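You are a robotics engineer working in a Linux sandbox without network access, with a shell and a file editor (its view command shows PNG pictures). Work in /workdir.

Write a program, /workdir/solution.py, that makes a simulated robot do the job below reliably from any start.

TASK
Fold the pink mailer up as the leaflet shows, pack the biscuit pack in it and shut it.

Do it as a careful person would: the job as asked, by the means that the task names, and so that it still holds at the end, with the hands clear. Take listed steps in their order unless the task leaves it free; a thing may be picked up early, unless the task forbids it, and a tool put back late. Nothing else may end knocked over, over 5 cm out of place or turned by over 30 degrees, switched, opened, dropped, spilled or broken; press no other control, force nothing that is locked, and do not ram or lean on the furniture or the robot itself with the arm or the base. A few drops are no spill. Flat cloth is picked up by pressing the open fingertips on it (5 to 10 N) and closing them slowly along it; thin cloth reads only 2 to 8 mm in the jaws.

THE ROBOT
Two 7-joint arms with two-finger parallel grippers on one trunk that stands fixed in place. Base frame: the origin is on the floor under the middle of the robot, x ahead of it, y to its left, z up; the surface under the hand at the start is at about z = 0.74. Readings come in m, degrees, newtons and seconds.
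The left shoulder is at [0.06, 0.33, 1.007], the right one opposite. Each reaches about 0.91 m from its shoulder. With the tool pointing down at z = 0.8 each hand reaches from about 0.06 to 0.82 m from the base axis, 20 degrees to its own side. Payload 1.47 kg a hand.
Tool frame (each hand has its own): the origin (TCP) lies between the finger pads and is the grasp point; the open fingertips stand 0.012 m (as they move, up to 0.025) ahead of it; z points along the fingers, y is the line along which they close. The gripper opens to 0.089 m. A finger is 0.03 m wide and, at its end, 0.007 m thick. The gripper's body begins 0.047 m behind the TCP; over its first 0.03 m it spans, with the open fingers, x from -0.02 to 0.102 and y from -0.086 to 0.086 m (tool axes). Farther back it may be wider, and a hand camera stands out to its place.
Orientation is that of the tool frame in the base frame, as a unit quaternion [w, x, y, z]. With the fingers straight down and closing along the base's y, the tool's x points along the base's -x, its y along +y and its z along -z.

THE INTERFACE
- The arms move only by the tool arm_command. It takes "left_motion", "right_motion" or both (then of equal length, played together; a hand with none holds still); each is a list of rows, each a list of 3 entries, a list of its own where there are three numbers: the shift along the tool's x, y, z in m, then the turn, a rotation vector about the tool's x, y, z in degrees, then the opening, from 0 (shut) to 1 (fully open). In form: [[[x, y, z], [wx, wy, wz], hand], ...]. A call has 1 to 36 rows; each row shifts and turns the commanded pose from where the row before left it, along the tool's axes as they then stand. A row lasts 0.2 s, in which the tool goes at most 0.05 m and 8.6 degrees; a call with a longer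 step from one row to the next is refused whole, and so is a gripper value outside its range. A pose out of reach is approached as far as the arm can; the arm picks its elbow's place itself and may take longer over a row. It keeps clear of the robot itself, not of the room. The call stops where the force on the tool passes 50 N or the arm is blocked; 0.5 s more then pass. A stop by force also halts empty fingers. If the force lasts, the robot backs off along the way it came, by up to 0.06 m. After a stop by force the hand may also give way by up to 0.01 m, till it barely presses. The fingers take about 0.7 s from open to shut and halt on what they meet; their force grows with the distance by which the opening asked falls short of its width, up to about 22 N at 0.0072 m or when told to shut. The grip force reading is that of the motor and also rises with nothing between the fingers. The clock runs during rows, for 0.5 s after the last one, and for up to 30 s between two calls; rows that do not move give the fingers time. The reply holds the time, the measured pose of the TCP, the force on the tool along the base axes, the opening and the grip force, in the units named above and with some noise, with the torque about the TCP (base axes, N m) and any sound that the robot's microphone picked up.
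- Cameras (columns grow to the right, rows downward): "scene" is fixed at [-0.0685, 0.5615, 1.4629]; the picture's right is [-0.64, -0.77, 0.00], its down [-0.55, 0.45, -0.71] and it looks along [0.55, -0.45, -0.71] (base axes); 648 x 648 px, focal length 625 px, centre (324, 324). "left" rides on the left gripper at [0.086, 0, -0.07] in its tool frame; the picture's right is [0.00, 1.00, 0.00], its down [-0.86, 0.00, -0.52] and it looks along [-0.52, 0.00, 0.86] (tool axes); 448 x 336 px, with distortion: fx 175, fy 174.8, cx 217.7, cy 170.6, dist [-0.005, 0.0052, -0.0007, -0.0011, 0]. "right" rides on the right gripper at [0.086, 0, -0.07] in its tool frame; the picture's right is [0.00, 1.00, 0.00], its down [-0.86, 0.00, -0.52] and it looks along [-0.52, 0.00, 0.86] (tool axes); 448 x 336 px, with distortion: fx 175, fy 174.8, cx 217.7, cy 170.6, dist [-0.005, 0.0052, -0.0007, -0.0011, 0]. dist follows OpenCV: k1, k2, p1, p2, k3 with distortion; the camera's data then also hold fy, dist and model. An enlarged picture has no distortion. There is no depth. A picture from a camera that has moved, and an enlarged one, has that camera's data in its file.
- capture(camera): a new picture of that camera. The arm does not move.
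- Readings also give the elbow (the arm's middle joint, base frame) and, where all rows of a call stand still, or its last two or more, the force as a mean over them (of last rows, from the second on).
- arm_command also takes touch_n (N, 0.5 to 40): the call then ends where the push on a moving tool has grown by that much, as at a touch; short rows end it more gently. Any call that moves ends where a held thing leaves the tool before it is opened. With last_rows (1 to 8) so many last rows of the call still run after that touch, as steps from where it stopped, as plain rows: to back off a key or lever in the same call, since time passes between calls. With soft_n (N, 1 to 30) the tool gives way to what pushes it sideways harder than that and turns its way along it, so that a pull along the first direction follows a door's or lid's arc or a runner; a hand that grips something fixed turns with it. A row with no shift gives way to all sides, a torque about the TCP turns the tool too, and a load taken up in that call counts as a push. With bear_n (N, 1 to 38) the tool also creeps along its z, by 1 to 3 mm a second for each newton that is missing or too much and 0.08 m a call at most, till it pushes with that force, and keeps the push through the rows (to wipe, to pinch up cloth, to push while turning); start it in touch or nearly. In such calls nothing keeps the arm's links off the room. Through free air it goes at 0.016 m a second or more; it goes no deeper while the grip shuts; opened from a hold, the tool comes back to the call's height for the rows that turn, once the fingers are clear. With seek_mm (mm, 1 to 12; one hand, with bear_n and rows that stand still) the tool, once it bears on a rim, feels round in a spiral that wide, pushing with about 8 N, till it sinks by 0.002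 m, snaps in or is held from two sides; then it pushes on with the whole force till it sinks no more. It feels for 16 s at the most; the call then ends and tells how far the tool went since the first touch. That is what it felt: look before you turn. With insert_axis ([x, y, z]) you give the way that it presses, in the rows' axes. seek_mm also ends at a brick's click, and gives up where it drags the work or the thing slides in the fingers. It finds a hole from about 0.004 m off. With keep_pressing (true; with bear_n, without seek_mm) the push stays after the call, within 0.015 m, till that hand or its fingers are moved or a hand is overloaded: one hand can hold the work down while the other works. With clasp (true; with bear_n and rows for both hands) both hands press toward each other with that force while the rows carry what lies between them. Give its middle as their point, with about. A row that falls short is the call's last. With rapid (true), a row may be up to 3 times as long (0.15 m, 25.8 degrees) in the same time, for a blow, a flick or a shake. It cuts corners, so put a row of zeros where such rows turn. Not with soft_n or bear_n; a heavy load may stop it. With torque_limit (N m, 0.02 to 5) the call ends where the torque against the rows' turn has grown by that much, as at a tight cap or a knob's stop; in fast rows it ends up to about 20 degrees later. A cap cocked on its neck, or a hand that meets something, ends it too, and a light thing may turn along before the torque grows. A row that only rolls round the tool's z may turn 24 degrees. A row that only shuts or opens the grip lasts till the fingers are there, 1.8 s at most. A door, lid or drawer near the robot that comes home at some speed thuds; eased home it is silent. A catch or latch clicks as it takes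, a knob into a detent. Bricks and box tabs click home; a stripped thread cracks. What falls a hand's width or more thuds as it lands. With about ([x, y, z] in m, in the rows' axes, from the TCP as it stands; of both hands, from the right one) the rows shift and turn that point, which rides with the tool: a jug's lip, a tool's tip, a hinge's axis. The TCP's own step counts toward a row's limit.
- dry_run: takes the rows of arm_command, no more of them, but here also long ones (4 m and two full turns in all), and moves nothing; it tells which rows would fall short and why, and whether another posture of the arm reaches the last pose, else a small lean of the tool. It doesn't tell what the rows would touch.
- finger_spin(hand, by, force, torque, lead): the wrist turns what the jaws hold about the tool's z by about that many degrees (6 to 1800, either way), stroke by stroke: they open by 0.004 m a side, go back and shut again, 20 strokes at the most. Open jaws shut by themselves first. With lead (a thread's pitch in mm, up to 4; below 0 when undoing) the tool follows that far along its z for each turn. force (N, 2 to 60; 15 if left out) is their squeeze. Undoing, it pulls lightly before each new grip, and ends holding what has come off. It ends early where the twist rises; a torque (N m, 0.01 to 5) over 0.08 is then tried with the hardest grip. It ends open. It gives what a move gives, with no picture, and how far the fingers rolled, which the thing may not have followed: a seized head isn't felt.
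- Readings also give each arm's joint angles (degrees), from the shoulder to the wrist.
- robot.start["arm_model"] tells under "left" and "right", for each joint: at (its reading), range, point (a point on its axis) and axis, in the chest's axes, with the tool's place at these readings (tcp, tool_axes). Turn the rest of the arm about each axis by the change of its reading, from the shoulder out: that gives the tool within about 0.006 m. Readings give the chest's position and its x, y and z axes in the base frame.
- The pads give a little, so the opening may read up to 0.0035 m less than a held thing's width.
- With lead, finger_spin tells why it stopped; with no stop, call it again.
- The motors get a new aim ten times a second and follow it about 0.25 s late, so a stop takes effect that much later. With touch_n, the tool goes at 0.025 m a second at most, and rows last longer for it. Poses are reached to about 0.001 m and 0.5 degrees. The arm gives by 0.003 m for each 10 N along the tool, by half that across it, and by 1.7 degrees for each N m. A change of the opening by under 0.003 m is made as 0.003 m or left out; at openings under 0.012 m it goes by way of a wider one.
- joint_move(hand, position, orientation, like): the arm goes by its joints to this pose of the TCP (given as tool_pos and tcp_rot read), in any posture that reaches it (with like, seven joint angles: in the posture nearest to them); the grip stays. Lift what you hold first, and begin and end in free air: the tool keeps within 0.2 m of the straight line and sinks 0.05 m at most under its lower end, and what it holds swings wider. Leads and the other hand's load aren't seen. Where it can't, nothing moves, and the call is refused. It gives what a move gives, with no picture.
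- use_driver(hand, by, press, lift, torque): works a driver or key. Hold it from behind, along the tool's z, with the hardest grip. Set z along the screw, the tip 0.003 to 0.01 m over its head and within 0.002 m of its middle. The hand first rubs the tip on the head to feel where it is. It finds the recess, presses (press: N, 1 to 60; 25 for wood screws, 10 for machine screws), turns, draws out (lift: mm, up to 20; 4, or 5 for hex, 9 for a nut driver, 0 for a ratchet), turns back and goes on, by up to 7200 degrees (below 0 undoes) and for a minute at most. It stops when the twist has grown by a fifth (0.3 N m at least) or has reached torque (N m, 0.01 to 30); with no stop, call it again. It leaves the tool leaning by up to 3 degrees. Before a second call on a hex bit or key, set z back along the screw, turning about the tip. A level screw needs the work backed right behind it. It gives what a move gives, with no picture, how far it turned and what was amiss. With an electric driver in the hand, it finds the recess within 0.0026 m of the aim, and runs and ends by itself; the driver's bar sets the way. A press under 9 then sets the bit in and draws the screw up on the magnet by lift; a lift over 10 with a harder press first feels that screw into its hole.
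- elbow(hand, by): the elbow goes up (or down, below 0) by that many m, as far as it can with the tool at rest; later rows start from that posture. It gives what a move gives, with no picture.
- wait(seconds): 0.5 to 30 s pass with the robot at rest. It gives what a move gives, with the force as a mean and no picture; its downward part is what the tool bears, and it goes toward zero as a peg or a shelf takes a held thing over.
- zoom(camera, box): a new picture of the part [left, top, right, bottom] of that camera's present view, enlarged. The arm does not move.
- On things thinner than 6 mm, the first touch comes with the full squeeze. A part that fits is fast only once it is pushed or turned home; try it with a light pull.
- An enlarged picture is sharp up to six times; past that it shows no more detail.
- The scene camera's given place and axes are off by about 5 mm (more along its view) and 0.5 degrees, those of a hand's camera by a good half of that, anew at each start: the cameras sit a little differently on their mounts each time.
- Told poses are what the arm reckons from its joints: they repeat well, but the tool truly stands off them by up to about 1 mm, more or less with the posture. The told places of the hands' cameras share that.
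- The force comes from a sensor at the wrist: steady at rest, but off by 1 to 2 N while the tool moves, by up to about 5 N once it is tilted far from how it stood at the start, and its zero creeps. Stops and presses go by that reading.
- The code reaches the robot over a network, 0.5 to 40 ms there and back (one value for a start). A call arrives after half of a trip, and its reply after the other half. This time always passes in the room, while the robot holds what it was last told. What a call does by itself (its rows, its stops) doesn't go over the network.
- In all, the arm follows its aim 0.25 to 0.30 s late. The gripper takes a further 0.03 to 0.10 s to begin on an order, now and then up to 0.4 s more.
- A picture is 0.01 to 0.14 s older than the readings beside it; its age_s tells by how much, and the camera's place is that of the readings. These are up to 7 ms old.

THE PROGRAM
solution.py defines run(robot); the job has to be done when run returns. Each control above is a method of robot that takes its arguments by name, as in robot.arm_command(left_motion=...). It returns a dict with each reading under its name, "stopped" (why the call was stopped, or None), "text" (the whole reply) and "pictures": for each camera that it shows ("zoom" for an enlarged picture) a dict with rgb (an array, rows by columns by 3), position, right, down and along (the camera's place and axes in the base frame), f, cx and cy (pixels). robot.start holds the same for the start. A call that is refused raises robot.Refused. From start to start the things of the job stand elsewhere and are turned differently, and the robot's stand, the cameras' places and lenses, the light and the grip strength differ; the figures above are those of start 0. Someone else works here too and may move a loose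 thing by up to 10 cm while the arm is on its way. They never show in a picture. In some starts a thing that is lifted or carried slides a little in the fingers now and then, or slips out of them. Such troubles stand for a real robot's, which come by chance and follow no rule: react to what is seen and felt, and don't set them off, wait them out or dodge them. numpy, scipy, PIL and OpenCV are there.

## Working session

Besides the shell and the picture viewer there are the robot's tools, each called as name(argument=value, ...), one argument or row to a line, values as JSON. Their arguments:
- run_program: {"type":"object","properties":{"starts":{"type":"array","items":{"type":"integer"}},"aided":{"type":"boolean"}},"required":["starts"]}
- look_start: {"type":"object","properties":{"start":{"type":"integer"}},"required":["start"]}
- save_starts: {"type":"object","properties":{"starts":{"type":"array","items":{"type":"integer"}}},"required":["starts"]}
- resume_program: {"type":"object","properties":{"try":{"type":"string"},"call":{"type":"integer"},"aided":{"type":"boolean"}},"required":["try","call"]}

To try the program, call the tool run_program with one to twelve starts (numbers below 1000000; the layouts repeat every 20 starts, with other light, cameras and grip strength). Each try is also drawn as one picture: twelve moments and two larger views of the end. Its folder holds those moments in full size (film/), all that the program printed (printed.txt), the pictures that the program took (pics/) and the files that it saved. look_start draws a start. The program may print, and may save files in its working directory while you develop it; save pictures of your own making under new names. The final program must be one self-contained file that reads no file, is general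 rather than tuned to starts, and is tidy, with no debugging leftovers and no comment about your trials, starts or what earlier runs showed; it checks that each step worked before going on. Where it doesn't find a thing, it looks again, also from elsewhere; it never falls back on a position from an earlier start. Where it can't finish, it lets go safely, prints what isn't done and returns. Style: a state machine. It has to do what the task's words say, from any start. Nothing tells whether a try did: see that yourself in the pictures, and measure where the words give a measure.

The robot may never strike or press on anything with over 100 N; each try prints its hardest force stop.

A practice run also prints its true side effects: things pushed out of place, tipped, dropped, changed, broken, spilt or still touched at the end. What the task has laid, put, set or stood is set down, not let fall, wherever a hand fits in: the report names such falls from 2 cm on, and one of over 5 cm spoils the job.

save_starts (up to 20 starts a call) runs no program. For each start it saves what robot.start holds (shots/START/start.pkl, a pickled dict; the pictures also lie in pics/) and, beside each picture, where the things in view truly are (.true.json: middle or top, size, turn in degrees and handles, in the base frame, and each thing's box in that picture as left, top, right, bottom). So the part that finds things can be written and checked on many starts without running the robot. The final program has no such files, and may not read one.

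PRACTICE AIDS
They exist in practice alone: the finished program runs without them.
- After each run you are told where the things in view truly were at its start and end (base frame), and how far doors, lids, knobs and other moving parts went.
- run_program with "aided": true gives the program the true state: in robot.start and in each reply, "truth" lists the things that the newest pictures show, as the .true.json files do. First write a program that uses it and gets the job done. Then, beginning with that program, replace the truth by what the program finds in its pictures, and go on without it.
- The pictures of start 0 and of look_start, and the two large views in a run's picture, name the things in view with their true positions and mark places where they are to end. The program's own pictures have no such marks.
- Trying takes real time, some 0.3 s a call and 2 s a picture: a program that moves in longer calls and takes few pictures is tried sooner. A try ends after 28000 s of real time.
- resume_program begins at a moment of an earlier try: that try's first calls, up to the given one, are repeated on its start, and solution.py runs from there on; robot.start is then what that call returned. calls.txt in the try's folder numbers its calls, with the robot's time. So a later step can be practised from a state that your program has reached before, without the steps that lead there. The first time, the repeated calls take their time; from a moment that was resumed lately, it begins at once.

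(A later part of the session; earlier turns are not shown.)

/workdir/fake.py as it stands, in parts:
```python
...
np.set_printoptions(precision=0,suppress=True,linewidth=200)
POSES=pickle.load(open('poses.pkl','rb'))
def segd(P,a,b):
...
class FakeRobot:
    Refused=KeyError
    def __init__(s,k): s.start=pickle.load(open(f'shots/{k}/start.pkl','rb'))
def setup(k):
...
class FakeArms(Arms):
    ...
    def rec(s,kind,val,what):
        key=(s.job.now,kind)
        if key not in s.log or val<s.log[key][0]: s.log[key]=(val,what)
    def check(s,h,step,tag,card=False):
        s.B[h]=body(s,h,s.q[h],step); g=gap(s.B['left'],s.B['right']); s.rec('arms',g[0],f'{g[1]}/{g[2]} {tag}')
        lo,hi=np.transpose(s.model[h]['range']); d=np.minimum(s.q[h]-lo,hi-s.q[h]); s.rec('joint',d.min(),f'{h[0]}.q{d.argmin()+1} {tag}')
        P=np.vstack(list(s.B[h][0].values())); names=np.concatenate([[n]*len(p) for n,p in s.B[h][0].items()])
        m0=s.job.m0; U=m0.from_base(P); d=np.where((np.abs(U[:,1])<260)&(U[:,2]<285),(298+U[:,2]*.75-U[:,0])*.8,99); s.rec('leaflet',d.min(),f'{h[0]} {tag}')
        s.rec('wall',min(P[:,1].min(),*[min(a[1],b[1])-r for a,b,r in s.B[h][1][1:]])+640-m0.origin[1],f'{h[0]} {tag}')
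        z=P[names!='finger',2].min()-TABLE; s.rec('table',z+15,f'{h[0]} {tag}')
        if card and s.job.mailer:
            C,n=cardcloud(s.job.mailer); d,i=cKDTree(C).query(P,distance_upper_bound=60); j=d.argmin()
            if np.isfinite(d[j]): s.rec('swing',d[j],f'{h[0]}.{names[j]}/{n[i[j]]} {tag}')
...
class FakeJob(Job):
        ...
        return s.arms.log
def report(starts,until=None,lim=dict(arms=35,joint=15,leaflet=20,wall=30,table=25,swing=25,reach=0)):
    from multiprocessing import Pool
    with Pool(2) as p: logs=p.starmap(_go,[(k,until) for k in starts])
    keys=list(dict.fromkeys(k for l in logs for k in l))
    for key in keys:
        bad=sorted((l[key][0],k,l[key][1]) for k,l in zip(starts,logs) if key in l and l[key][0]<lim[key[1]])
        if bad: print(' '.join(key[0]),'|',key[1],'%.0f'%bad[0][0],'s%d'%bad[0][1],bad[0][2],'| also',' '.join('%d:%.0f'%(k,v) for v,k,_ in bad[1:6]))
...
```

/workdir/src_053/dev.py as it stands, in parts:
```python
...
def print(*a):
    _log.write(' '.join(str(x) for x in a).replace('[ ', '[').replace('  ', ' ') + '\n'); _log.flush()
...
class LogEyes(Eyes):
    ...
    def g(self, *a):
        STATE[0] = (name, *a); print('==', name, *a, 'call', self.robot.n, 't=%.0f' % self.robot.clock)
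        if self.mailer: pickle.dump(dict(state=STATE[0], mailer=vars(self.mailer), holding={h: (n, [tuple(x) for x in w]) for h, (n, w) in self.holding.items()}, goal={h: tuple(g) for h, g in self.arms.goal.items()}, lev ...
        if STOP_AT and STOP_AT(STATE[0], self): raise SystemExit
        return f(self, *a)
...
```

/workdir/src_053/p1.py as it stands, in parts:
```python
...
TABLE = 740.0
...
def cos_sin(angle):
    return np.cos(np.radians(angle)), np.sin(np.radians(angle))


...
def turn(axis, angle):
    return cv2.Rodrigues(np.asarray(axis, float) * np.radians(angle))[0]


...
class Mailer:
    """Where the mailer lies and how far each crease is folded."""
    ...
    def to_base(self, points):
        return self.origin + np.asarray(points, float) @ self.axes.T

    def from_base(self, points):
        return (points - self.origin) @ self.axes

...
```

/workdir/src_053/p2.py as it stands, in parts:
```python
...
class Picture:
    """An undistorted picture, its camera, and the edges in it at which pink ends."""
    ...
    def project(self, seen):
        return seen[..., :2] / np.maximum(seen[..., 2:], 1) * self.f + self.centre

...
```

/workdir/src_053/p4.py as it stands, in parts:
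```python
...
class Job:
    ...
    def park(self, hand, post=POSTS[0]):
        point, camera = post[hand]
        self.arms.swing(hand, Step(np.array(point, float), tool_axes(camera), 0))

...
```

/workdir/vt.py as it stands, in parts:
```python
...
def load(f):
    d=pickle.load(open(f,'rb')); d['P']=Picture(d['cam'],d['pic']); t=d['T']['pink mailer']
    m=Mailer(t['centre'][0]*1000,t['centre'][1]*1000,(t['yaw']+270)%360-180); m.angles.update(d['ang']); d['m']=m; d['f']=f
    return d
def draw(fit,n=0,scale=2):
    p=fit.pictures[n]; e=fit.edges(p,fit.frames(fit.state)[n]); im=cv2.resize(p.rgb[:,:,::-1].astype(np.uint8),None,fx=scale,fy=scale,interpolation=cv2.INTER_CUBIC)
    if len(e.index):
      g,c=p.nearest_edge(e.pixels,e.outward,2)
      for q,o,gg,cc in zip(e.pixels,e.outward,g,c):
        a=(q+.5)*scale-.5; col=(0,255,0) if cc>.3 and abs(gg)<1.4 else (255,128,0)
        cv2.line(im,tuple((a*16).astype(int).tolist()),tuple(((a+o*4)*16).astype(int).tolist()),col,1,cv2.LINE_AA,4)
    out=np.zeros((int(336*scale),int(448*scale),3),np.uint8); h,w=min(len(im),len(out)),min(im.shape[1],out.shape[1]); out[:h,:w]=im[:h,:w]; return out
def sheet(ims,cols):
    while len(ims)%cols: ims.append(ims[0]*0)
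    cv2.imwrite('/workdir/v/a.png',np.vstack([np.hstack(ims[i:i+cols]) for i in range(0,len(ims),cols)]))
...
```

run_program(
  starts=[26,38],
  aided=true,
)

```text
start 26: the program ran to its end; ended at 615 s after 285 calls; force stops 0; side effects: none; picture: runs/053_start26/film.png
truly, at the start (base frame, m): pink mailer middle [0.301, 0.161, 0.741], turned -91.0 degrees; biscuit pack middle [0.439, -0.167, 0.75], turned 147.0 degrees; pink mailer inside top [0.305, 0.161, 0.743], turned -91.0 degrees; pink mailer left lid wing middle [0.46, 0.259, 0.741], turned to 0.0 degrees (shut 90.0, open 0.0); pink mailer left back ear middle [0.381, 0.272, 0.741], turned to 0.0 degrees (shut 90.0, open 0.0); pink mailer left wall top middle [0.304, 0.311, 0.741], turned to 0.0 degrees (shut 90.0, open 0.0); pink mailer left inner wall middle [0.304, 0.34, 0.741], turned to 0.0 degrees (shut 90.0, open 0.0); pink mailer left outer wall middle [0.303, 0.281, 0.741], turned to -0.0 degrees (shut 90.0, open 0.0); pink mailer lid middle [0.457, 0.158, 0.741], turned to -0.0 degrees (shut 90.0, open 0.0); pink mailer right lid wing middle [0.456, 0.057, 0.741], turned to 0.0 degrees (shut 90.0, open 0.0); pink mailer back wall middle [0.38, 0.159, 0.741], turned to -0.0 degrees (shut 90.0, open 0.0); pink mailer right back ear middle [0.376, 0.047, 0.741], turned to 0.0 degrees (shut 90.0, open 0.0); pink mailer tuck flap middle [0.531, 0.156, 0.741], turned to -0.0 degrees (shut 90.0, open 0.0); pink mailer right inner wall middle [0.297, -0.018, 0.741], turned to 0.0 degrees (shut 90.0, open 0.0); pink mailer right wall top middle [0.297, 0.011, 0.741], turned to 0.0 degrees (shut 90.0, open 0.0); pink mailer right outer wall middle [0.298, 0.041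, 0.741], turned to -0.0 degrees (shut 90.0, open 0.0)
truly, at the end (base frame, m): pink mailer middle [0.401, 0.212, 0.741], turned -118.0 degrees; pink mailer inside top [0.404, 0.21, 0.743], turned -118.0 degrees; pink mailer left wall top middle [0.444, 0.292, 0.795], turned to 81.2 degrees (shut 90.0, open 0.0); pink mailer left front ear middle [0.417, 0.306, 0.767], turned to 89.4 degrees (shut 90.0, open 0.0); pink mailer left outer wall middle [0.445, 0.294, 0.768], turned to 89.5 degrees (shut 90.0, open 0.0); pink mailer left inner wall middle [0.442, 0.288, 0.77], turned to 97.9 degrees (shut 90.0, open 0.0); pink mailer left lid wing middle [0.44, 0.283, 0.773], turned to 92.6 degrees (shut 90.0, open 0.0); pink mailer left back ear middle [0.469, 0.278, 0.766], turned to 89.5 degrees (shut 90.0, open 0.0); pink mailer lid middle [0.401, 0.212, 0.792], turned to 91.4 degrees (shut 90.0, open 0.0); pink mailer front wall middle [0.354, 0.237, 0.768], turned to 89.3 degrees (shut 90.0, open 0.0); pink mailer tuck flap middle [0.357, 0.236, 0.767], turned to 88.0 degrees (shut 90.0, open 0.0); pink mailer right wall top middle [0.358, 0.133, 0.795], turned to 81.2 degrees (shut 90.0, open 0.0); pink mailer back wall middle [0.447, 0.187, 0.768], turned to 91.2 degrees (shut 90.0, open 0.0); pink mailer right back ear middle [0.384, 0.119, 0.766], turned to 89.5 degrees (shut 90.0, open 0.0); pink mailer right outer wall middle [0.356, 0.13, 0.768], turned to 89.5 degrees (shut 90.0, open 0.0); pink mailer right inner wall middle [0.36, 0.136, 0.77], turned to 97.9 degrees (shut 90.0, open 0.0)
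truly, parts that move: pink mailer left lid wing turns from 90 (shut) to 0 (open) degrees: 0 at the start, 0 to 159.7 on the way, 92.6 at the end; pink mailer left back ear turns from 90 (shut) to 0 (open) degrees: 0 at the start, -47.6 to 160.7 on the way, 89.5 at the end; pink mailer left wall top turns from 90 (shut) to 0 (open) degrees: 0 at the start, 0 to 99.3 on the way, 81.2 at the end; pink mailer left inner wall turns from 90 (shut) to 0 (open) degrees: 0 at the start, 0 to 108.9 on the way, 97.9 at the end; pink mailer left outer wall turns from 90 (shut) to 0 (open) degrees: -0 at the start, -0 to 90.5 on the way, 89.5 at the end; pink mailer lid turns from 90 (shut) to 0 (open) degrees: -0 at the start, -48.6 to 91.4 on the way, 91.4 at the end; pink mailer right lid wing turns from 90 (shut) to 0 (open) degrees: 0 at the start, 0 to 160.9 on the way, 93.4 at the end; pink mailer back wall turns from 90 (shut) to 0 (open) degrees: -0 at the start, -0 to 153.3 on the way, 91.2 at the end

start 38: the program ran to its end; ended at 643 s after 300 calls; force stops 0; side effects: none; picture: runs/053_start38/film.png
truly, at the start (base frame, m): pink mailer middle [0.311, 0.166, 0.741], turned -78.0 degrees; biscuit pack middle [0.491, -0.173, 0.75], turned 25.0 degrees; pink mailer inside top [0.315, 0.167, 0.743], turned -78.0 degrees; pink mailer right inner wall middle [0.35, -0.009, 0.741], turned to 0.0 degrees (shut 90.0, open 0.0); pink mailer right back ear middle [0.411, 0.073, 0.741], turned to 0.0 degrees (shut 90.0, open 0.0); pink mailer right wall top middle [0.343, 0.02, 0.741], turned to 0.0 degrees (shut 90.0, open 0.0); pink mailer right lid wing middle [0.486, 0.102, 0.741], turned to 0.0 degrees (shut 90.0, open 0.0); pink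 mailer right outer wall middle [0.337, 0.049, 0.741], turned to -0.0 degrees (shut 90.0, open 0.0); pink mailer left lid wing middle [0.443, 0.299, 0.741], turned to 0.0 degrees (shut 90.0, open 0.0); pink mailer left back ear middle [0.362, 0.293, 0.741], turned to 0.0 degrees (shut 90.0, open 0.0); pink mailer lid middle [0.464, 0.2, 0.741], turned to -0.0 degrees (shut 90.0, open 0.0); pink mailer right front ear middle [0.26, 0.04, 0.741], turned to -0.0 degrees (shut 90.0, open 0.0); pink mailer left wall top middle [0.279, 0.313, 0.741], turned to 0.0 degrees (shut 90.0, open 0.0); pink mailer left inner wall middle [0.272, 0.341, 0.741], turned to 0.0 degrees (shut 90.0, open 0.0); pink mailer left outer wall middle [0.285, 0.284, 0.741], turned to -0.0 degrees (shut 90.0, open 0.0); pink mailer tuck flap middle [0.536, 0.216, 0.741], turned to -0.0 degrees (shut 90.0, open 0.0)
truly, at the end (base frame, m): pink mailer middle [0.406, 0.215, 0.741], turned -120.0 degrees; biscuit pack middle [0.401, 0.22, 0.753], turned 60.0 degrees; pink mailer inside top [0.409, 0.213, 0.743], turned -120.0 degrees; pink mailer left wall top middle [0.451, 0.294, 0.795], turned to 81.3 degrees (shut 90.0, open 0.0); pink mailer left front ear middle [0.425, 0.308, 0.767], turned to 89.5 degrees (shut 90.0, open 0.0); pink mailer left outer wall middle [0.452, 0.297, 0.768], turned to 89.5 degrees (shut 90.0, open 0.0); pink mailer left inner wall middle [0.449, 0.29, 0.77], turned to 97.9 degrees (shut 90.0, open 0.0); pink mailer left lid wing middle [0.446, 0.284, 0.773], turned to 96.1 degrees (shut 90.0, open 0.0); pink mailer left back ear middle [0.476, 0.279, 0.766], turned to 89.5 degrees (shut 90.0, open 0.0); pink mailer front wall middle [0.36, 0.242, 0.768], turned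 to 89.7 degrees (shut 90.0, open 0.0); pink mailer lid middle [0.407, 0.215, 0.792], turned to 91.5 degrees (shut 90.0, open 0.0); pink mailer tuck flap middle [0.363, 0.24, 0.767], turned to 88.0 degrees (shut 90.0, open 0.0); pink mailer right wall top middle [0.361, 0.137, 0.795], turned to 81.6 degrees (shut 90.0, open 0.0); pink mailer back wall middle [0.451, 0.19, 0.768], turned to 90.8 degrees (shut 90.0, open 0.0); pink mailer right back ear middle [0.386, 0.123, 0.766], turned to 89.5 degrees (shut 90.0, open 0.0); pink mailer right outer wall middle [0.359, 0.134, 0.768], turned to 89.5 degrees (shut 90.0, open 0.0)
truly, parts that move: pink mailer right inner wall turns from 90 (shut) to 0 (open) degrees: 0 at the start, 0 to 103.8 on the way, 97.5 at the end; pink mailer right back ear turns from 90 (shut) to 0 (open) degrees: 0 at the start, -46.3 to 165 on the way, 89.5 at the end; pink mailer right wall top turns from 90 (shut) to 0 (open) degrees: 0 at the start, 0 to 98.4 on the way, 81.6 at the end; pink mailer right lid wing turns from 90 (shut) to 0 (open) degrees: 0 at the start, 0 to 161.5 on the way, 93.6 at the end; pink mailer right outer wall turns from 90 (shut) to 0 (open) degrees: -0 at the start, -0.1 to 90.6 on the way, 89.5 at the end; pink mailer left lid wing turns from 90 (shut) to 0 (open) degrees: 0 at the start, 0 to 161.8 on the way, 96.1 at the end; pink mailer left back ear turns from 90 (shut) to 0 (open) degrees: 0 at the start, -46.3 to 163.7 on the way, 89.5 at the end; pink mailer lid turns from 90 (shut) to 0 (open) degrees: -0 at the start, -48.2 to 91.5 on the way, 91.5 at the end
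```

```bash
cd /workdir; ./LL; cat runs/053_start26/log.txt | cut -c1-140
```

```text
# runs/053_start26
Setback in "crease front": the card is not pinned down
REPEAT == crease_front call 64 t=98 |  look 41 300 161 -1 e[0.1 0.4 -0.5] 1253/403 F=1+1 B=19-0
 STOP 166 stopped in row 19 (right hand): the held thing left the tool; the commanded pose is now the measured one
The mailer is folded, packed and shut.
end t=615 401 212 -28 t0 B=91 F=89 LBE=90 LFE=89 LI=98 LO=90 LT=81 LW=93 L=91 RBE=90 RFE=90 RI=98 RO=90 RT=81 RW=93 T=88
# runs/053_start38
 STOP 185 stopped in row 4 (left hand): the arm was blocked; the commanded pose is now the measured one
Setback in "fold wing left": stopped in row 4 (left hand): the arm was blocked; the commanded pose is now the measured one
REPEAT == fold_wing left call 195 t=408 |  look 182 411 208 -27 e[-0.2 0.2 -0.4] 1008/180 L=-1+0 LW=0+0
REPEAT == shut call 280 t=600 |  look 280 409 213 -29 e[1.3 -0.2 -0.5] 2483/218 L=48-0 T=53+2
The mailer is folded, packed and shut.
end t=643 406 215 -30 t0 B=91 F=90 LBE=90 LFE=90 LI=98 LO=90 LT=81 LW=96 L=92 RBE=90 RFE=90 RI=98 RO=90 RT=82 RW=94 T=88
 search True 3 301 161 -1 e[-2.8 -0.8 -0.2] 2140/103 
== survey call 3 t=0
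 calib 301 161 -1 e[-0.3 0.5 -0.3] 2140/103 
== crease_back call 16 t=22
 look 25 301 161 -1 e[-0.2 0.1 -0.5] 1158/368 F=-0+1 B=0+0
 look 39 300 161 -1 e[0.1 0.4 -0.5] 1253/411 F=1+1 B=19-0
== crease_front call 39 t=58
 look 41 300 161 -1 e[0.1 0.4 -0.5] 1253/403 F=1+1 B=19-0
Setback in "crease front": the card is not pinned down
 search True 64 301 161 -1 e[0.8 1.3 0. ] 2122/157 B=19-0 F=20-0
== crease_front call 64 t=98
 look 73 301 161 -1 e[0.1 0.8 -0.1] 1337/443 F=20-0 B=19-0
== fold_front call 73 t=115
 look 80 302 161 0 e[0.3 0.3 -0.2] 1835/433 F=86+0 B=19-0
== fold_back call 80 t=134
 look 95 302 161 0 e[-0.1 2.2 0.1] 801/185 F=86+1 B=90-1 L=-0+2
== carry call 95 t=179
 look 102 302 161 0 e[-0.3 0.3 0.1] 1419/392 
 look 106 401 210 -27 e[0.6 1. 0.2] 1217/361 B=87-1 L=-0+2
== fold_ear left back call 106 t=202
 look 107 401 210 -27 e[0.3 1. 0.2] 1197/342 B=87-1 L=-0+1 LBE=-21-1
 look 114 402 209 -27 e[-0.4 1.1 -0. ] 1196/410 B=79-1 L=-0+1 LBE=91+3
== fold_ear left front call 114 t=226
 look 115 402 209 -27 e[-0.4 1.2 -0. ] 1167/379 F=90+1 L=-0+1 LFE=-12+5?
 look 122 401 209 -27 e[0.3 1. -0. ] 1212/309 F=90+2 L=-0+1 LFE=92+4
== fold_ear right back call 122 t=247
 look 130 401 209 -27 e[-0.2 -0.9 -0.1] 2314/722 
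 look 132 401 209 -27 e[-0.8 -0.8 -0.2] 1636/289 B=79-0 L=-0+0 RBE=-21-1
 look 139 401 209 -27 e[-0.4 -1. -0.2] 1640/338 B=79-0 L=-0+0 RBE=94+2
== fold_ear right front call 139 t=287
 look 140 401 209 -27 e[-0.2 -0.9 -0.3] 1617/357 F=90+1 L=-0-0 RFE=-12+1
 look 147 401 209 -27 e[0.5 -0.9 -0.3] 1680/322 F=90+1 L=-0-0 RFE=93+2
== square_back call 147 t=308
 look 148 401 209 -27 e[0.5 -1. -0.3] 1695/321 B=79-0 L=-0-0
 look 152 401 209 -27 e[0.2 -0.8 -0.3] 1596/315 B=89-0 L=1-0
== raise_side right call 152 t=321
 look 153 401 209 -27 e[0.1 -0.9 -0.3] 1693/351 RO=0+0 RT=1+1 RI=-0+0
 look 164 401 209 -27 e[0.3 -0.5 -0.1] 1696/384 RO=44-0 RT=24-1 RI=2+2
== roll_side right call 164 t=345
 STOP 166 stopped in row 19 (right hand): the held thing left the tool; the commanded pose is now the measured one
  172 heard: click, click
 look 176 401 209 -27 e[-0.2 -0.1 -0.2] 1389/379 L=0-0 RO=90+3
== raise_side left call 176 t=372
 look 183 401 209 -27 e[-0.1 1.4 -0.1] 1185/190 LO=0+1 LT=-0+1 LI=-0-2
 look 194 401 210 -27 e[0.1 0.5 -0.1] 1231/207 LO=45+0 LT=22-0 LI=3+1
== roll_side left call 194 t=407
  201 heard: click, click
 look 205 401 210 -27 e[-0.1 -0.2 -0.1] 1007/208 L=-0+0 LO=90+3
== fold_wing left call 205 t=432
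 look 206 401 210 -27 e[-0.1 -0.1 -0. ] 1002/209 L=-0+0 LW=0+1
 look 215 401 210 -27 e[0.1 -0.4 -0.1] 1099/233 L=-1-0 LW=93+1
== fold_wing right call 215 t=462
 look 222 401 210 -27 e[0.2 -0. -0.2] 1084/304 L=-0-1 RW=0+0
 look 231 401 210 -27 e[0.4 0.8 -0.1] 1194/316 L=-1-2 RW=94+0
== fold_tuck call 231 t=500
 look 232 401 210 -27 e[0.4 0.6 -0.2] 1225/272 L=-1-2 T=1+1
 look 239 401 210 -27 e[0.5 0.5 -0.2] 1305/268 L=-25-1 T=55+2
== pack call 239 t=523
 pack 243 left None true [439. -167. 750.] 147
 pack 244 right [205.1 -317.8] 147 0.70 true [439. -167. 750.] 147 e[-0.4 0.8] 0
 pack 247 right [205.6 -318.3] 147 0.82 true [439. -167. 750.] 147 e[-0.2 0.2] 0
 pack 249 right [204.7 -318.5] 147 0.78 true [439. -167. 750.] 147 e[-1.  0.4] 0
 look 255 401 210 -27 e[0.4 0.6 -0. ] 1012/168 L=-25-1 T=55+1
 pack 258 right [-22.8 -2.7] 64 0.67 true [382. 219. 822.] 63 e[-1.9 -0.7] 1
 look 264 405 210 -28 e[-0.2 -0. -0.1] 1445/227 L=-26-1 T=55+2
 pack 265 right [-7.8 1.3] 64 0.84 true [400. 215. 753.] 64 e[-1.5 -0.1] 0
== shut call 265 t=569
 look 268 405 210 -28 e[-0. -0.4 -0.1] 2555/399 L=-26-1 T=55+2
 look 283 401 212 -28 e[-0.1 0.3 -0.5] 3035/219 L=91+2 T=88-1?
The mailer is folded, packed and shut.
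end t=615 401 212 -28 t0 B=91 F=89 LBE=90 LFE=89 LI=98 LO=90 LT=81 LW=93 L=91 RBE=90 RFE=90 RI=98 RO=90 RT=81 RW=93 T=88
```

```bash
cd /workdir; sed -n '/fold_wing left/,$p' runs/053_start38/log.txt | cut -c1-140; ls runs/053_start38/s*.pkl | tr '\n' ' ' | sed 's/runs.053_start38.//g'; grep -n "" src/p4.py | sed -n '585,588p'; cat shots/18/pics/*scene*.true.json | python -c "
import json,sys
t=json.load(sys.stdin); t=t['things'] if isinstance(t,dict) else t
print([ (x['name'],x.get('centre')) for x in t if 'mailer ' not in x['name']])"
```

```text
== fold_wing left call 181 t=381
 look 182 411 208 -27 e[-0.2 0.2 -0.4] 1008/180 L=-1+0 LW=0+0
 STOP 185 stopped in row 4 (left hand): the arm was blocked; the commanded pose is now the measured one
Setback in "fold wing left": stopped in row 4 (left hand): the arm was blocked; the commanded pose is now the measured one
 search True 195 411 209 -27 e[1.2 -0.7 -0.6] 990/174 B=89-0 F=90+2 LO=90+1 LW=0+0 L=-1+0 RO=90+1
== fold_wing left call 195 t=408
 look 200 411 209 -27 e[0.7 -0.4 -0.5] 2146/539 
 look 203 411 209 -28 e[1.3 -1.3 0.3] 1019/179 L=-1+0 LW=0+1
 look 212 411 208 -28 e[0.4 -0.1 0.2] 1077/213 L=-1+0 LW=96+1
== fold_wing right call 212 t=459
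 look 219 411 208 -28 e[1.5 -0.1 0.1] 1050/279 L=-1-1 RW=0+0
 look 228 412 208 -28 e[0.9 -1.4 0. ] 1197/261 L=-1-2 RW=94+1
== fold_tuck call 228 t=496
 look 229 412 208 -28 e[0.6 -0.3 0.1] 1186/271 L=-1-3 T=1+2
 look 236 412 208 -28 e[0.8 0.1 0.1] 1275/229 L=-25-1 T=55+2
== pack call 236 t=519
 pack 240 left None true [491. -173. 750.] 25
 pack 241 right [248. -298.6] 25 0.79 true [491. -173. 750.] 25 e[1.2 0.8] 0
 pack 244 right [246.9 -299.9] 25 0.82 true [491. -173. 750.] 25 e[-0.4 0.1] 0
 pack 246 right [246. -300.2] 25 0.78 true [491. -173. 750.] 25 e[-1.4 0.3] 0
 look 252 412 208 -28 e[-0. -0.2 0.1] 955/147 L=-25-1 T=55+2
 pack 255 right [-22.8  0.2] 62 0.65 true [393. 219. 822.] 62 e[-1.2 -0.3] 0
 look 261 413 207 -28 e[1.1 0.9 -0.1] 1394/242 L=-25-2 T=54+2
 pack 262 right [-7.7 1. ] 62 0.84 true [408. 211. 753.] 62 e[0. 0.8] 0
== shut call 262 t=563
 look 265 413 207 -28 e[0.9 0.2 -0.1] 2437/495 L=-25-1 T=54+2
 look 280 409 213 -29 e[1.3 -0.2 -0.5] 2483/218 L=48-0 T=53+2
== shut call 280 t=600
 look 283 409 213 -29 e[1.1 -0.1 -0.5] 2482/250 L=48-0 T=53+1
 look 298 406 215 -30 e[0.4 0.3 -0.1] 3066/168 L=92+2 T=88+2?
The mailer is folded, packed and shut.
end t=643 406 215 -30 t0 B=91 F=90 LBE=90 LFE=90 LI=98 LO=90 LT=81 LW=96 L=92 RBE=90 RFE=90 RI=98 RO=90 RT=82 RW=94 T=88
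s003.pkl s016.pkl s038.pkl s052.pkl s059.pkl s073.pkl s084.pkl s092.pkl s100.pkl s117.pkl s125.pkl s130.pkl s142.pkl s151.pkl s170.pkl s181.pkl s195.pkl s212.pkl s228.pkl s236.pkl s262.pkl s280.pkl 585:                                     (148, 0), (165, 0))]
586:        arms.swing(hand, path[0]._replace(point=path[0].point + m.axes @ [-20, 80 * s, 60]))
587:        arms.move(hand, Step(path[0].point + m.axes @ [5, 40 * s, 0]), path[0])
588:        arms.move(hand, *path[1:], STILL, speed=60)
[('pink mailer', [0.311, 0.166, 0.741]), ('biscuit pack', [0.491, -0.173, 0.75])]
```

View /workdir/runs/053_start38/film.png

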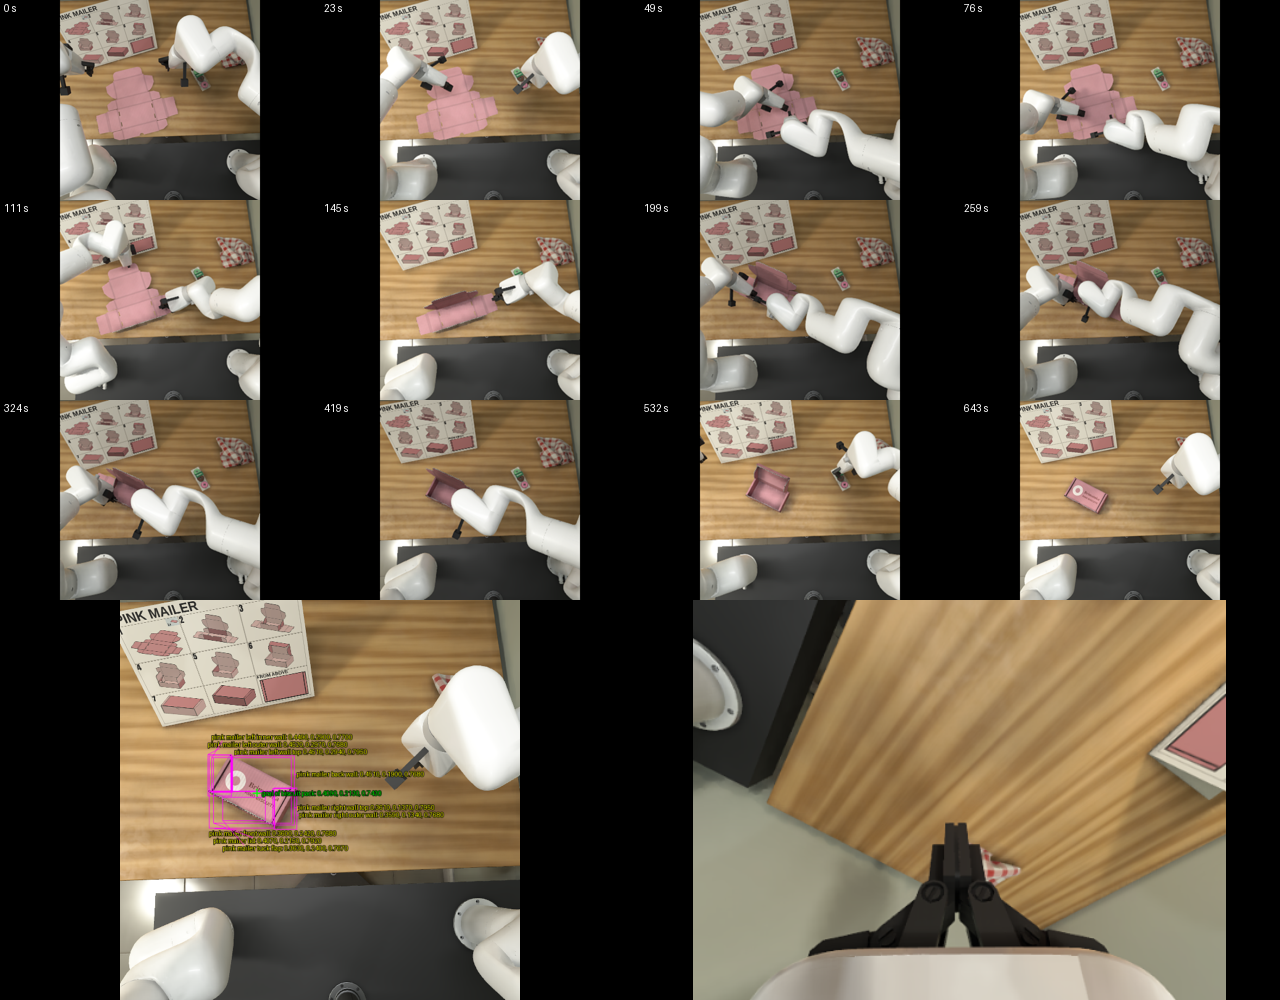

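```bash
cd /workdir && export OMP_NUM_THREADS=1 && cat > /tmp/l.py <<'E'
exec(open('/workdir/vt.py').read())
POSES=pickle.load(open('poses.pkl','rb')); ims=[]
for k in (18,2,6,13,7,12,5,15):
    st=pickle.load(open(f'shots/{k}/start.pkl','rb')); p=Picture('scene',st['pictures']['scene']); x,y,h=POSES[k][:3]; m=Mailer(x*1000,y*1000,np.degrees(h))
    im=np.ascontiguousarray(st['pictures']['scene']['rgb'][:,:,::-1])
    def pr(P): return tuple(p.project((m.to_base(P)-p.place)@p.axes).round().astype(int).tolist())
    for u in (300,350): cv2.line(im,pr((u,-250,0)),pr((u,250,0)),(0,0,255),1)
    for v in (-210,0,210): cv2.line(im,pr((280,v,0)),pr((370,v,0)),(255,0,0),1)
    cv2.putText(im,'%d: %.0f %.0f %.0f'%(k,x*1000,y*1000,np.degrees(h)),(10,420),0,.6,(0,0,0),2)
    ims.append(im[:440,:400])
sheet(ims,4)
E
python /tmp/l.py
```

```text
(no output)
```

View /workdir/v/a.png

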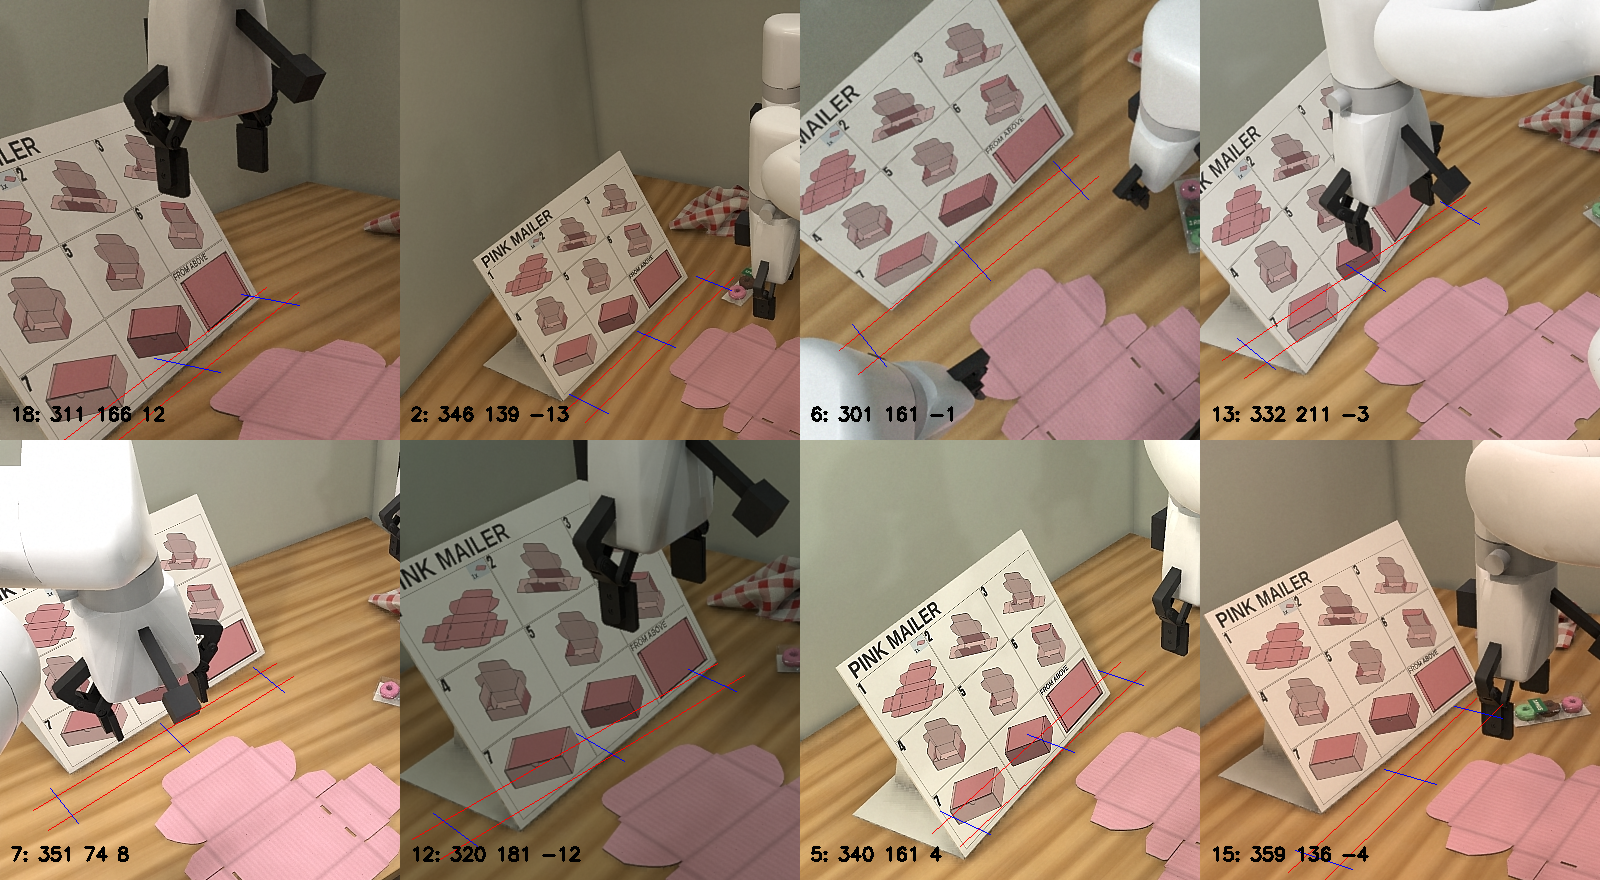

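```bash
cd /workdir && export OMP_NUM_THREADS=1 && cat > /tmp/l.py <<'E'
exec(open('/workdir/vt.py').read())
POSES=pickle.load(open('poses.pkl','rb'))
st=pickle.load(open('shots/5/start.pkl','rb')); d=st['pictures']['scene']; p=Picture('scene',d)
C=np.float32([(35,226),(221,89),(315,247),(166,417)]) # TL TR BR BL
def corners(q,W,H):
    x,y,h,lean=q; c,s=cos_sin(lean)
    return np.array([x,y,740])+np.array([(H*c,W/2,H*s),(H*c,-W/2,H*s),(0,-W/2,0),(0,W/2,0)])@turn(Z,h).T
r=least_squares(lambda q:(p.project((corners(q[:4],*q[4:])-p.place)@p.axes)-C).ravel(),[650,200,0,60,420,297]); print(r.x,r.cost)
W,H,lean=r.x[4],r.x[5],r.x[3]
T=cv2.warpPerspective(cv2.cvtColor(d['rgb'],cv2.COLOR_RGB2GRAY),cv2.getPerspectiveTransform(C,np.float32([(0,0),(W,0),(W,H),(0,H)])),(int(W),int(H)))
hp=lambda g:(lambda g:(g-cv2.GaussianBlur(g,(0,0),12))/cv2.GaussianBlur(g,(0,0),12))(cv2.GaussianBlur(g.astype(np.float32),(0,0),1.5)+10)
T0=hp(T); out={}
from scipy.optimize import minimize
for k in range(20):
    st=pickle.load(open(f'shots/{k}/start.pkl','rb')); d=st['pictures']['scene']; p=Picture('scene',d); g=cv2.cvtColor(d['rgb'],cv2.COLOR_RGB2GRAY)
    x,y,h=POSES[k][:3]; m=Mailer(x*1000,y*1000,np.degrees(h))
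    G=np.clip(hp(g),-.3,.3); Ts=np.clip(cv2.resize(T0,None,fx=.25,fy=.25,interpolation=cv2.INTER_AREA),-.3,.3); Gs=cv2.GaussianBlur(G,(0,0),1.5); hh,ww=Ts.shape
    def sc(q):
        M=cv2.getPerspectiveTransform(np.float32([(0,0),(ww,0),(ww,hh),(0,hh)]),p.project((corners([*q,lean],W,H)-p.place)@p.axes).astype(np.float32))
        I=cv2.warpPerspective(Gs,M,(ww,hh),flags=cv2.WARP_INVERSE_MAP|cv2.INTER_LINEAR); return -(I*Ts).sum()/np.sqrt((I*I).sum()*(Ts*Ts).sum()+1e-9)
    c=[(*m.to_base([u,v,0])[:2],m.heading+dh) for u in range(260,440,12) for v in range(-90,91,12) for dh in range(-21,22,3)]
    q=min(c,key=sc); r=minimize(sc,q,method='Nelder-Mead',options=dict(initial_simplex=np.array(q)+np.vstack([np.zeros(3),np.diag([5,5,1.5])])))
    out[k]=(*r.x,lean,W,H); print(k,'mailer',np.r_[m.origin[:2],m.heading].round(),'leaflet',r.x.round(),'rel',np.r_[m.from_base(np.r_[r.x[:2],740])[:2],r.x[2]-m.heading].round(),'%.2f'%-r.fun)
pickle.dump(out,open('leaflets.pkl','wb'))
E
python /tmp/l.py
```

```text
[635.8 220.7   8.2  57.8 437.4 302.7] 5.314648475296693
0 mailer [370. 193. -10.] leaflet [675. 238.   8.] rel [293.  97.  18.] 0.43
1 mailer [406. 167.  26.] leaflet [782. 304.  -5.] rel [397. -44. -31.] 0.33
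2 mailer [346. 139. -13.] leaflet [713.  58. -11.] rel [376.   5.   2.] 0.66
3 mailer [411. 172.  -6.] leaflet [730. 189.  14.] rel [316.  50.  19.] 0.78
4 mailer [387. 172.  -3.] leaflet [676.  70. -17.] rel [294. -85. -13.] 0.45
5 mailer [340. 161.   4.] leaflet [635. 219.   8.] rel [298.  39.   5.] 0.80
6 mailer [301. 161.  -1.] leaflet [663.  84.   5.] rel [364. -69.   6.] 0.69
7 mailer [351.  74.   8.] leaflet [735.  80.  10.] rel [381. -50.   2.] 0.29
8 mailer [312.  44.  -4.] leaflet [638.  46.   2.] rel [326.  23.   6.] 0.67
9 mailer [309. 113.   3.] leaflet [666. 136.   3.] rel [358.   4.   0.] 0.29
10 mailer [344.  99.   3.] leaflet [695. 148.   7.] rel [353.  33.   5.] 0.54
11 mailer [359. 109.   7.] leaflet [664. 155.   4.] rel [308.   6.  -3.] 0.35
12 mailer [320. 181. -12.] leaflet [618.  61.  -0.] rel [316. -58.  11.] 0.57
13 mailer [332. 211.  -3.] leaflet [646. 170.  17.] rel [315. -24.  20.] 0.47
14 mailer [334. 113.   9.] leaflet [738. 158.  15.] rel [406. -18.   6.] 0.71
15 mailer [359. 136.  -4.] leaflet [729.   9.  -7.] rel [379. -99.  -3.] 0.71
16 mailer [390. 118. -11.] leaflet [743. 123.   2.] rel [346.  71.  12.] 0.66
17 mailer [326. 134. -11.] leaflet [647. 171.   4.] rel [309.  95.  14.] 0.42
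18 mailer [311. 166.  12.] leaflet [634. 226.  15.] rel [328.  -8.   3.] 0.54
19 mailer [385. 194.  -4.] leaflet [722. 207.  -7.] rel [336.  35.  -3.] 0.36
```

```bash
cd /workdir && export OMP_NUM_THREADS=1 && python - <<'E'
s=open('fake.py').read()
i=s.index("        m0=s.job.m0; U="); j=s.index("        s.rec('wall'")
s=s[:i]+'''        m0=s.job.m0; x,y,hd,lean,W,H=LEAF[s.k]; c,sn=cos_sin(lean); A=turn(Z,hd)@np.array([(c,0,sn),(0,1,0),(-sn,0,c)]).T
        def ld(Q):
            U=(Q-[x,y,TABLE])@A; return np.linalg.norm(U-np.clip(U,[0,-W/2,-60],[H,W/2,0]),axis=1)
        d=ld(P); o=[(d.min(),names[d.argmin()])]+[(ld(a+np.linspace(0,1,8)[:,None]*(b-a)).min()-r,'arm%d'%n) for n,(a,b,r) in enumerate(s.B[h][1])]
        s.rec('leaflet',min(o)[0],f'{h[0]}.{min(o)[1]} {tag}')
'''+s[j:]
s=s.replace("POSES=pickle","LEAF=pickle.load(open('leaflets.pkl','rb')); POSES=pickle")
s=s.replace("leaflet=20","leaflet=40")
open('fake.py','w').write(s)
E
time python -c "
from fake import *
report(range(20),lim=dict(arms=0,joint=0,leaflet=45,wall=0,table=0,swing=0,reach=0))" 2>&1 | tail -30
```

```text
fold_back | leaflet 24 s5 l.knuckle fold_back:404 | also 4:25 11:26 12:30 13:35
fold_ear left back | leaflet 10 s13 l.body fold_ear:451 | also 18:17 5:33
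fold_wing left | leaflet 0 s18 l.body fold_wing:587 | also 13:3 5:22
real	2m21.317s
user	4m15.931s
sys	0m0.140s
```

```bash
cd /workdir && export OMP_NUM_THREADS=1 && cat > /tmp/w.py <<'E'
import sys; sys.path.insert(0,'/workdir')
import fake
from fake import *
def go(k,W):
    fake.WORK_PLACE=W; j=FakeJob(k); j.mailer.angles.update(front=86,back=86); j.now=('x',); j.park('left'); j.park('right'); j.arms.log={}
    state=('carry',)
    while state:
        j.now=state; j.tries[state]+=1; state=getattr(j,state[0])(*state[1:])
    return j.arms.log
from multiprocessing import Pool
for W in eval(sys.argv[1]):
    ks=eval(sys.argv[2])
    with Pool(2) as p: logs=p.starmap(go,[(k,W) for k in ks])
    print('##',W)
    for kind,lim in dict(arms=30,joint=17,leaflet=50,wall=35,swing=20,reach=0).items():
        o={}
        for k,l in zip(ks,logs):
            for (st,kd),(v,w) in l.items():
                if kd==kind and v<lim and v<o.get(st,(999,))[0]: o[st]=(v,k,w)
        for st,(v,k,w) in o.items(): print('  ',kind,' '.join(st),'%.0f s%d'%(v,k),w)
E
time python /tmp/w.py "[(375,200,-27),(380,195,-22),(360,200,-27)]" "[18,13,5,8]"
```

```text
## (375, 200, -27)
   arms raise_side right 22 s18 l.box/r.knuckle raise_side:517<go:-735
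   arms raise_side left 26 s18 l.knuckle/r.body raise_side:517<go:-735
   joint fold_ear right back 12 s5 r.q4 SW fold_ear:450<go:-735 1.0
   joint roll_side left 14 s13 l.q7 roll_and_press:553<roll_side:528
   joint fold_wing right 10 s5 r.q4 fold_wing:591<go:-735
   joint shut 13 s13 l.q4 shut:658<go:-735
   leaflet fold_ear left back 39 s13 l.body fold_ear:451<go:-735
   leaflet fold_wing left 29 s18 l.body fold_wing:587<go:-735
   wall carry 24 s13 r SW pinch:116<hold_front:136 0.2
   wall fold_ear right back 16 s13 r SW fold_ear:450<go:-735 1.0
   wall shut 3 s13 r shut:654<go:-735
## (380, 195, -22)
   arms raise_side right 22 s18 l.box/r.knuckle raise_side:517<go:-735
   arms raise_side left 26 s18 l.knuckle/r.body raise_side:517<go:-735
   joint fold_ear right back 15 s8 r.q4 fold_ear:451<go:-735
   joint raise_side left 12 s13 l.q7 raise_side:517<go:-735
   joint roll_side left 8 s13 l.q7 roll_and_press:553<roll_side:528
   joint fold_wing right 16 s5 r.q4 fold_wing:591<go:-735
   joint shut 14 s13 l.q4 shut:658<go:-735
   leaflet fold_wing left 42 s18 l.body fold_wing:587<go:-735
   leaflet fold_ear left back 50 s13 l.body fold_ear:451<go:-735
   wall carry 24 s13 r SW pinch:116<hold_front:136 0.2
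   wall fold_ear right back 11 s13 r SW fold_ear:450<go:-735 1.0
   wall shut 9 s13 r shut:654<go:-735
## (360, 200, -27)
   arms raise_side right 22 s18 l.box/r.knuckle raise_side:517<go:-735
   arms raise_side left 26 s18 l.knuckle/r.body raise_side:517<go:-735
   joint fold_ear right back 11 s5 r.q4 SW fold_ear:450<go:-735 1.0
   joint raise_side left 17 s13 l.q7 raise_side:517<go:-735
   joint roll_side left 13 s13 l.q7 roll_and_press:553<roll_side:528
   joint fold_wing right 8 s5 r.q4 fold_wing:591<go:-735
   joint shut 10 s13 l.q4 shut:658<go:-735
   leaflet fold_wing left 41 s18 l.body fold_wing:587<go:-735
   wall carry 24 s13 r SW pinch:116<hold_front:136 0.2
   wall fold_ear right back 3 s13 r SW fold_ear:450<go:-735 1.0
   wall shut -6 s13 r shut:654<go:-735
real	1m2.118s
user	2m2.760s
sys	0m0.175s
```

```bash
cd /workdir && ./B 'RESUME="/workdir/runs/053_start38/s181.pkl"' '
def HOOK(job):
    a=job.arms; play=a.play
    def p(tr,**k):
        s=play(tr,**k); m=job.mailer; r=a.reading
        print("   goal",m.from_base(a.goal["left"].point),"at",m.from_base(a.point("left")),"F",a.force("left"),"q",np.round(r["left_joint angles"]),"el",r["left_elbow"])
        job.robot.capture(camera="scene")
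        if s or job.robot.n>186: raise SystemExit
        return s
    a.play=p'
```

```text
(no output)
```

resume_program(
  try="053_start38",
  call=181,
)

```text
start 38: the program ran to its end; ended at 381 s after 1 calls; force stops 0; side effects: mailer right side is still touched; mailer right inner is still touched; picture: runs/054_start38/film.png
truly, at the start (base frame, m): pink mailer middle [0.311, 0.166, 0.741], turned -78.0 degrees; biscuit pack middle [0.491, -0.173, 0.75], turned 25.0 degrees; pink mailer inside top [0.315, 0.167, 0.743], turned -78.0 degrees; pink mailer right inner wall middle [0.35, -0.009, 0.741], turned to 0.0 degrees (shut 90.0, open 0.0); pink mailer right back ear middle [0.411, 0.073, 0.741], turned to 0.0 degrees (shut 90.0, open 0.0); pink mailer right wall top middle [0.343, 0.02, 0.741], turned to 0.0 degrees (shut 90.0, open 0.0); pink mailer right lid wing middle [0.486, 0.102, 0.741], turned to 0.0 degrees (shut 90.0, open 0.0); pink mailer right outer wall middle [0.337, 0.049, 0.741], turned to -0.0 degrees (shut 90.0, open 0.0); pink mailer left lid wing middle [0.443, 0.299, 0.741], turned to 0.0 degrees (shut 90.0, open 0.0); pink mailer left back ear middle [0.362, 0.293, 0.741], turned to 0.0 degrees (shut 90.0, open 0.0); pink mailer lid middle [0.464, 0.2, 0.741], turned to -0.0 degrees (shut 90.0, open 0.0); pink mailer right front ear middle [0.26, 0.04, 0.741], turned to -0.0 degrees (shut 90.0, open 0.0); pink mailer left wall top middle [0.279, 0.313, 0.741], turned to 0.0 degrees (shut 90.0, open 0.0); pink mailer left inner wall middle [0.272, 0.341, 0.741], turned to 0.0 degrees (shut 90.0, open 0.0); pink mailer left outer wall middle [0.285, 0.284, 0.741], turned to -0.0 degrees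 (shut 90.0, open 0.0); pink mailer tuck flap middle [0.536, 0.216, 0.741], turned to -0.0 degrees (shut 90.0, open 0.0)
truly, at the end (base frame, m): pink mailer middle [0.411, 0.208, 0.742], turned -117.0 degrees; biscuit pack middle [0.491, -0.173, 0.75], turned 25.0 degrees; pink mailer inside top [0.414, 0.207, 0.743], turned -117.0 degrees; pink mailer right front ear middle [0.343, 0.142, 0.767], turned to 89.5 degrees (shut 90.0, open 0.0); pink mailer right wall top middle [0.369, 0.128, 0.795], turned to 80.9 degrees (shut 90.0, open 0.0); pink mailer right inner wall middle [0.371, 0.131, 0.77], turned to 99.5 degrees (shut 90.0, open 0.0); pink mailer right outer wall middle [0.368, 0.125, 0.768], turned to 89.7 degrees (shut 90.0, open 0.0); pink mailer right back ear middle [0.396, 0.115, 0.767], turned to 89.5 degrees (shut 90.0, open 0.0); pink mailer front wall middle [0.364, 0.233, 0.768], turned to 89.9 degrees (shut 90.0, open 0.0); pink mailer right lid wing middle [0.413, 0.093, 0.846], turned to 0.2 degrees (shut 90.0, open 0.0); pink mailer back wall middle [0.458, 0.184, 0.768], turned to 89.1 degrees (shut 90.0, open 0.0); pink mailer lid middle [0.459, 0.183, 0.845], turned to -0.6 degrees (shut 90.0, open 0.0); pink mailer left lid wing middle [0.506, 0.273, 0.846], turned to 0.0 degrees (shut 90.0, open 0.0); pink mailer tuck flap middle [0.461, 0.183, 0.919], turned to 1.0 degrees (shut 90.0, open 0.0); pink mailer left inner wall middle [0.451, 0.285, 0.77], turned to 98.5 degrees (shut 90.0, open 0.0); pink mailer left wall top middle [0.452, 0.289, 0.795], turned to 80.6 degrees (shut 90.0, open 0.0)
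truly, parts that move: pink mailer right inner wall turns from 90 (shut) to 0 (open) degrees: 0 at the start, 0 to 103.8 on the way, 99.5 at the end; pink mailer right back ear turns from 90 (shut) to 0 (open) degrees: 0 at the start, -46.3 to 165 on the way, 89.5 at the end; pink mailer right wall top turns from 90 (shut) to 0 (open) degrees: 0 at the start, 0 to 98.4 on the way, 80.9 at the end; pink mailer right lid wing turns from 90 (shut) to 0 (open) degrees: 0 at the start, 0 to 0.3 on the way, 0.2 at the end; pink mailer right outer wall turns from 90 (shut) to 0 (open) degrees: -0 at the start, -0.1 to 90.6 on the way, 89.7 at the end; pink mailer left lid wing turns from 90 (shut) to 0 (open) degrees: 0 at the start, 0 to 0.1 on the way, 0 at the end; pink mailer left back ear turns from 90 (shut) to 0 (open) degrees: 0 at the start, -46.3 to 163.7 on the way, 89.5 at the end; pink mailer lid turns from 90 (shut) to 0 (open) degrees: -0 at the start, -0.6 to 1.4 on the way, -0.6 at the end
```

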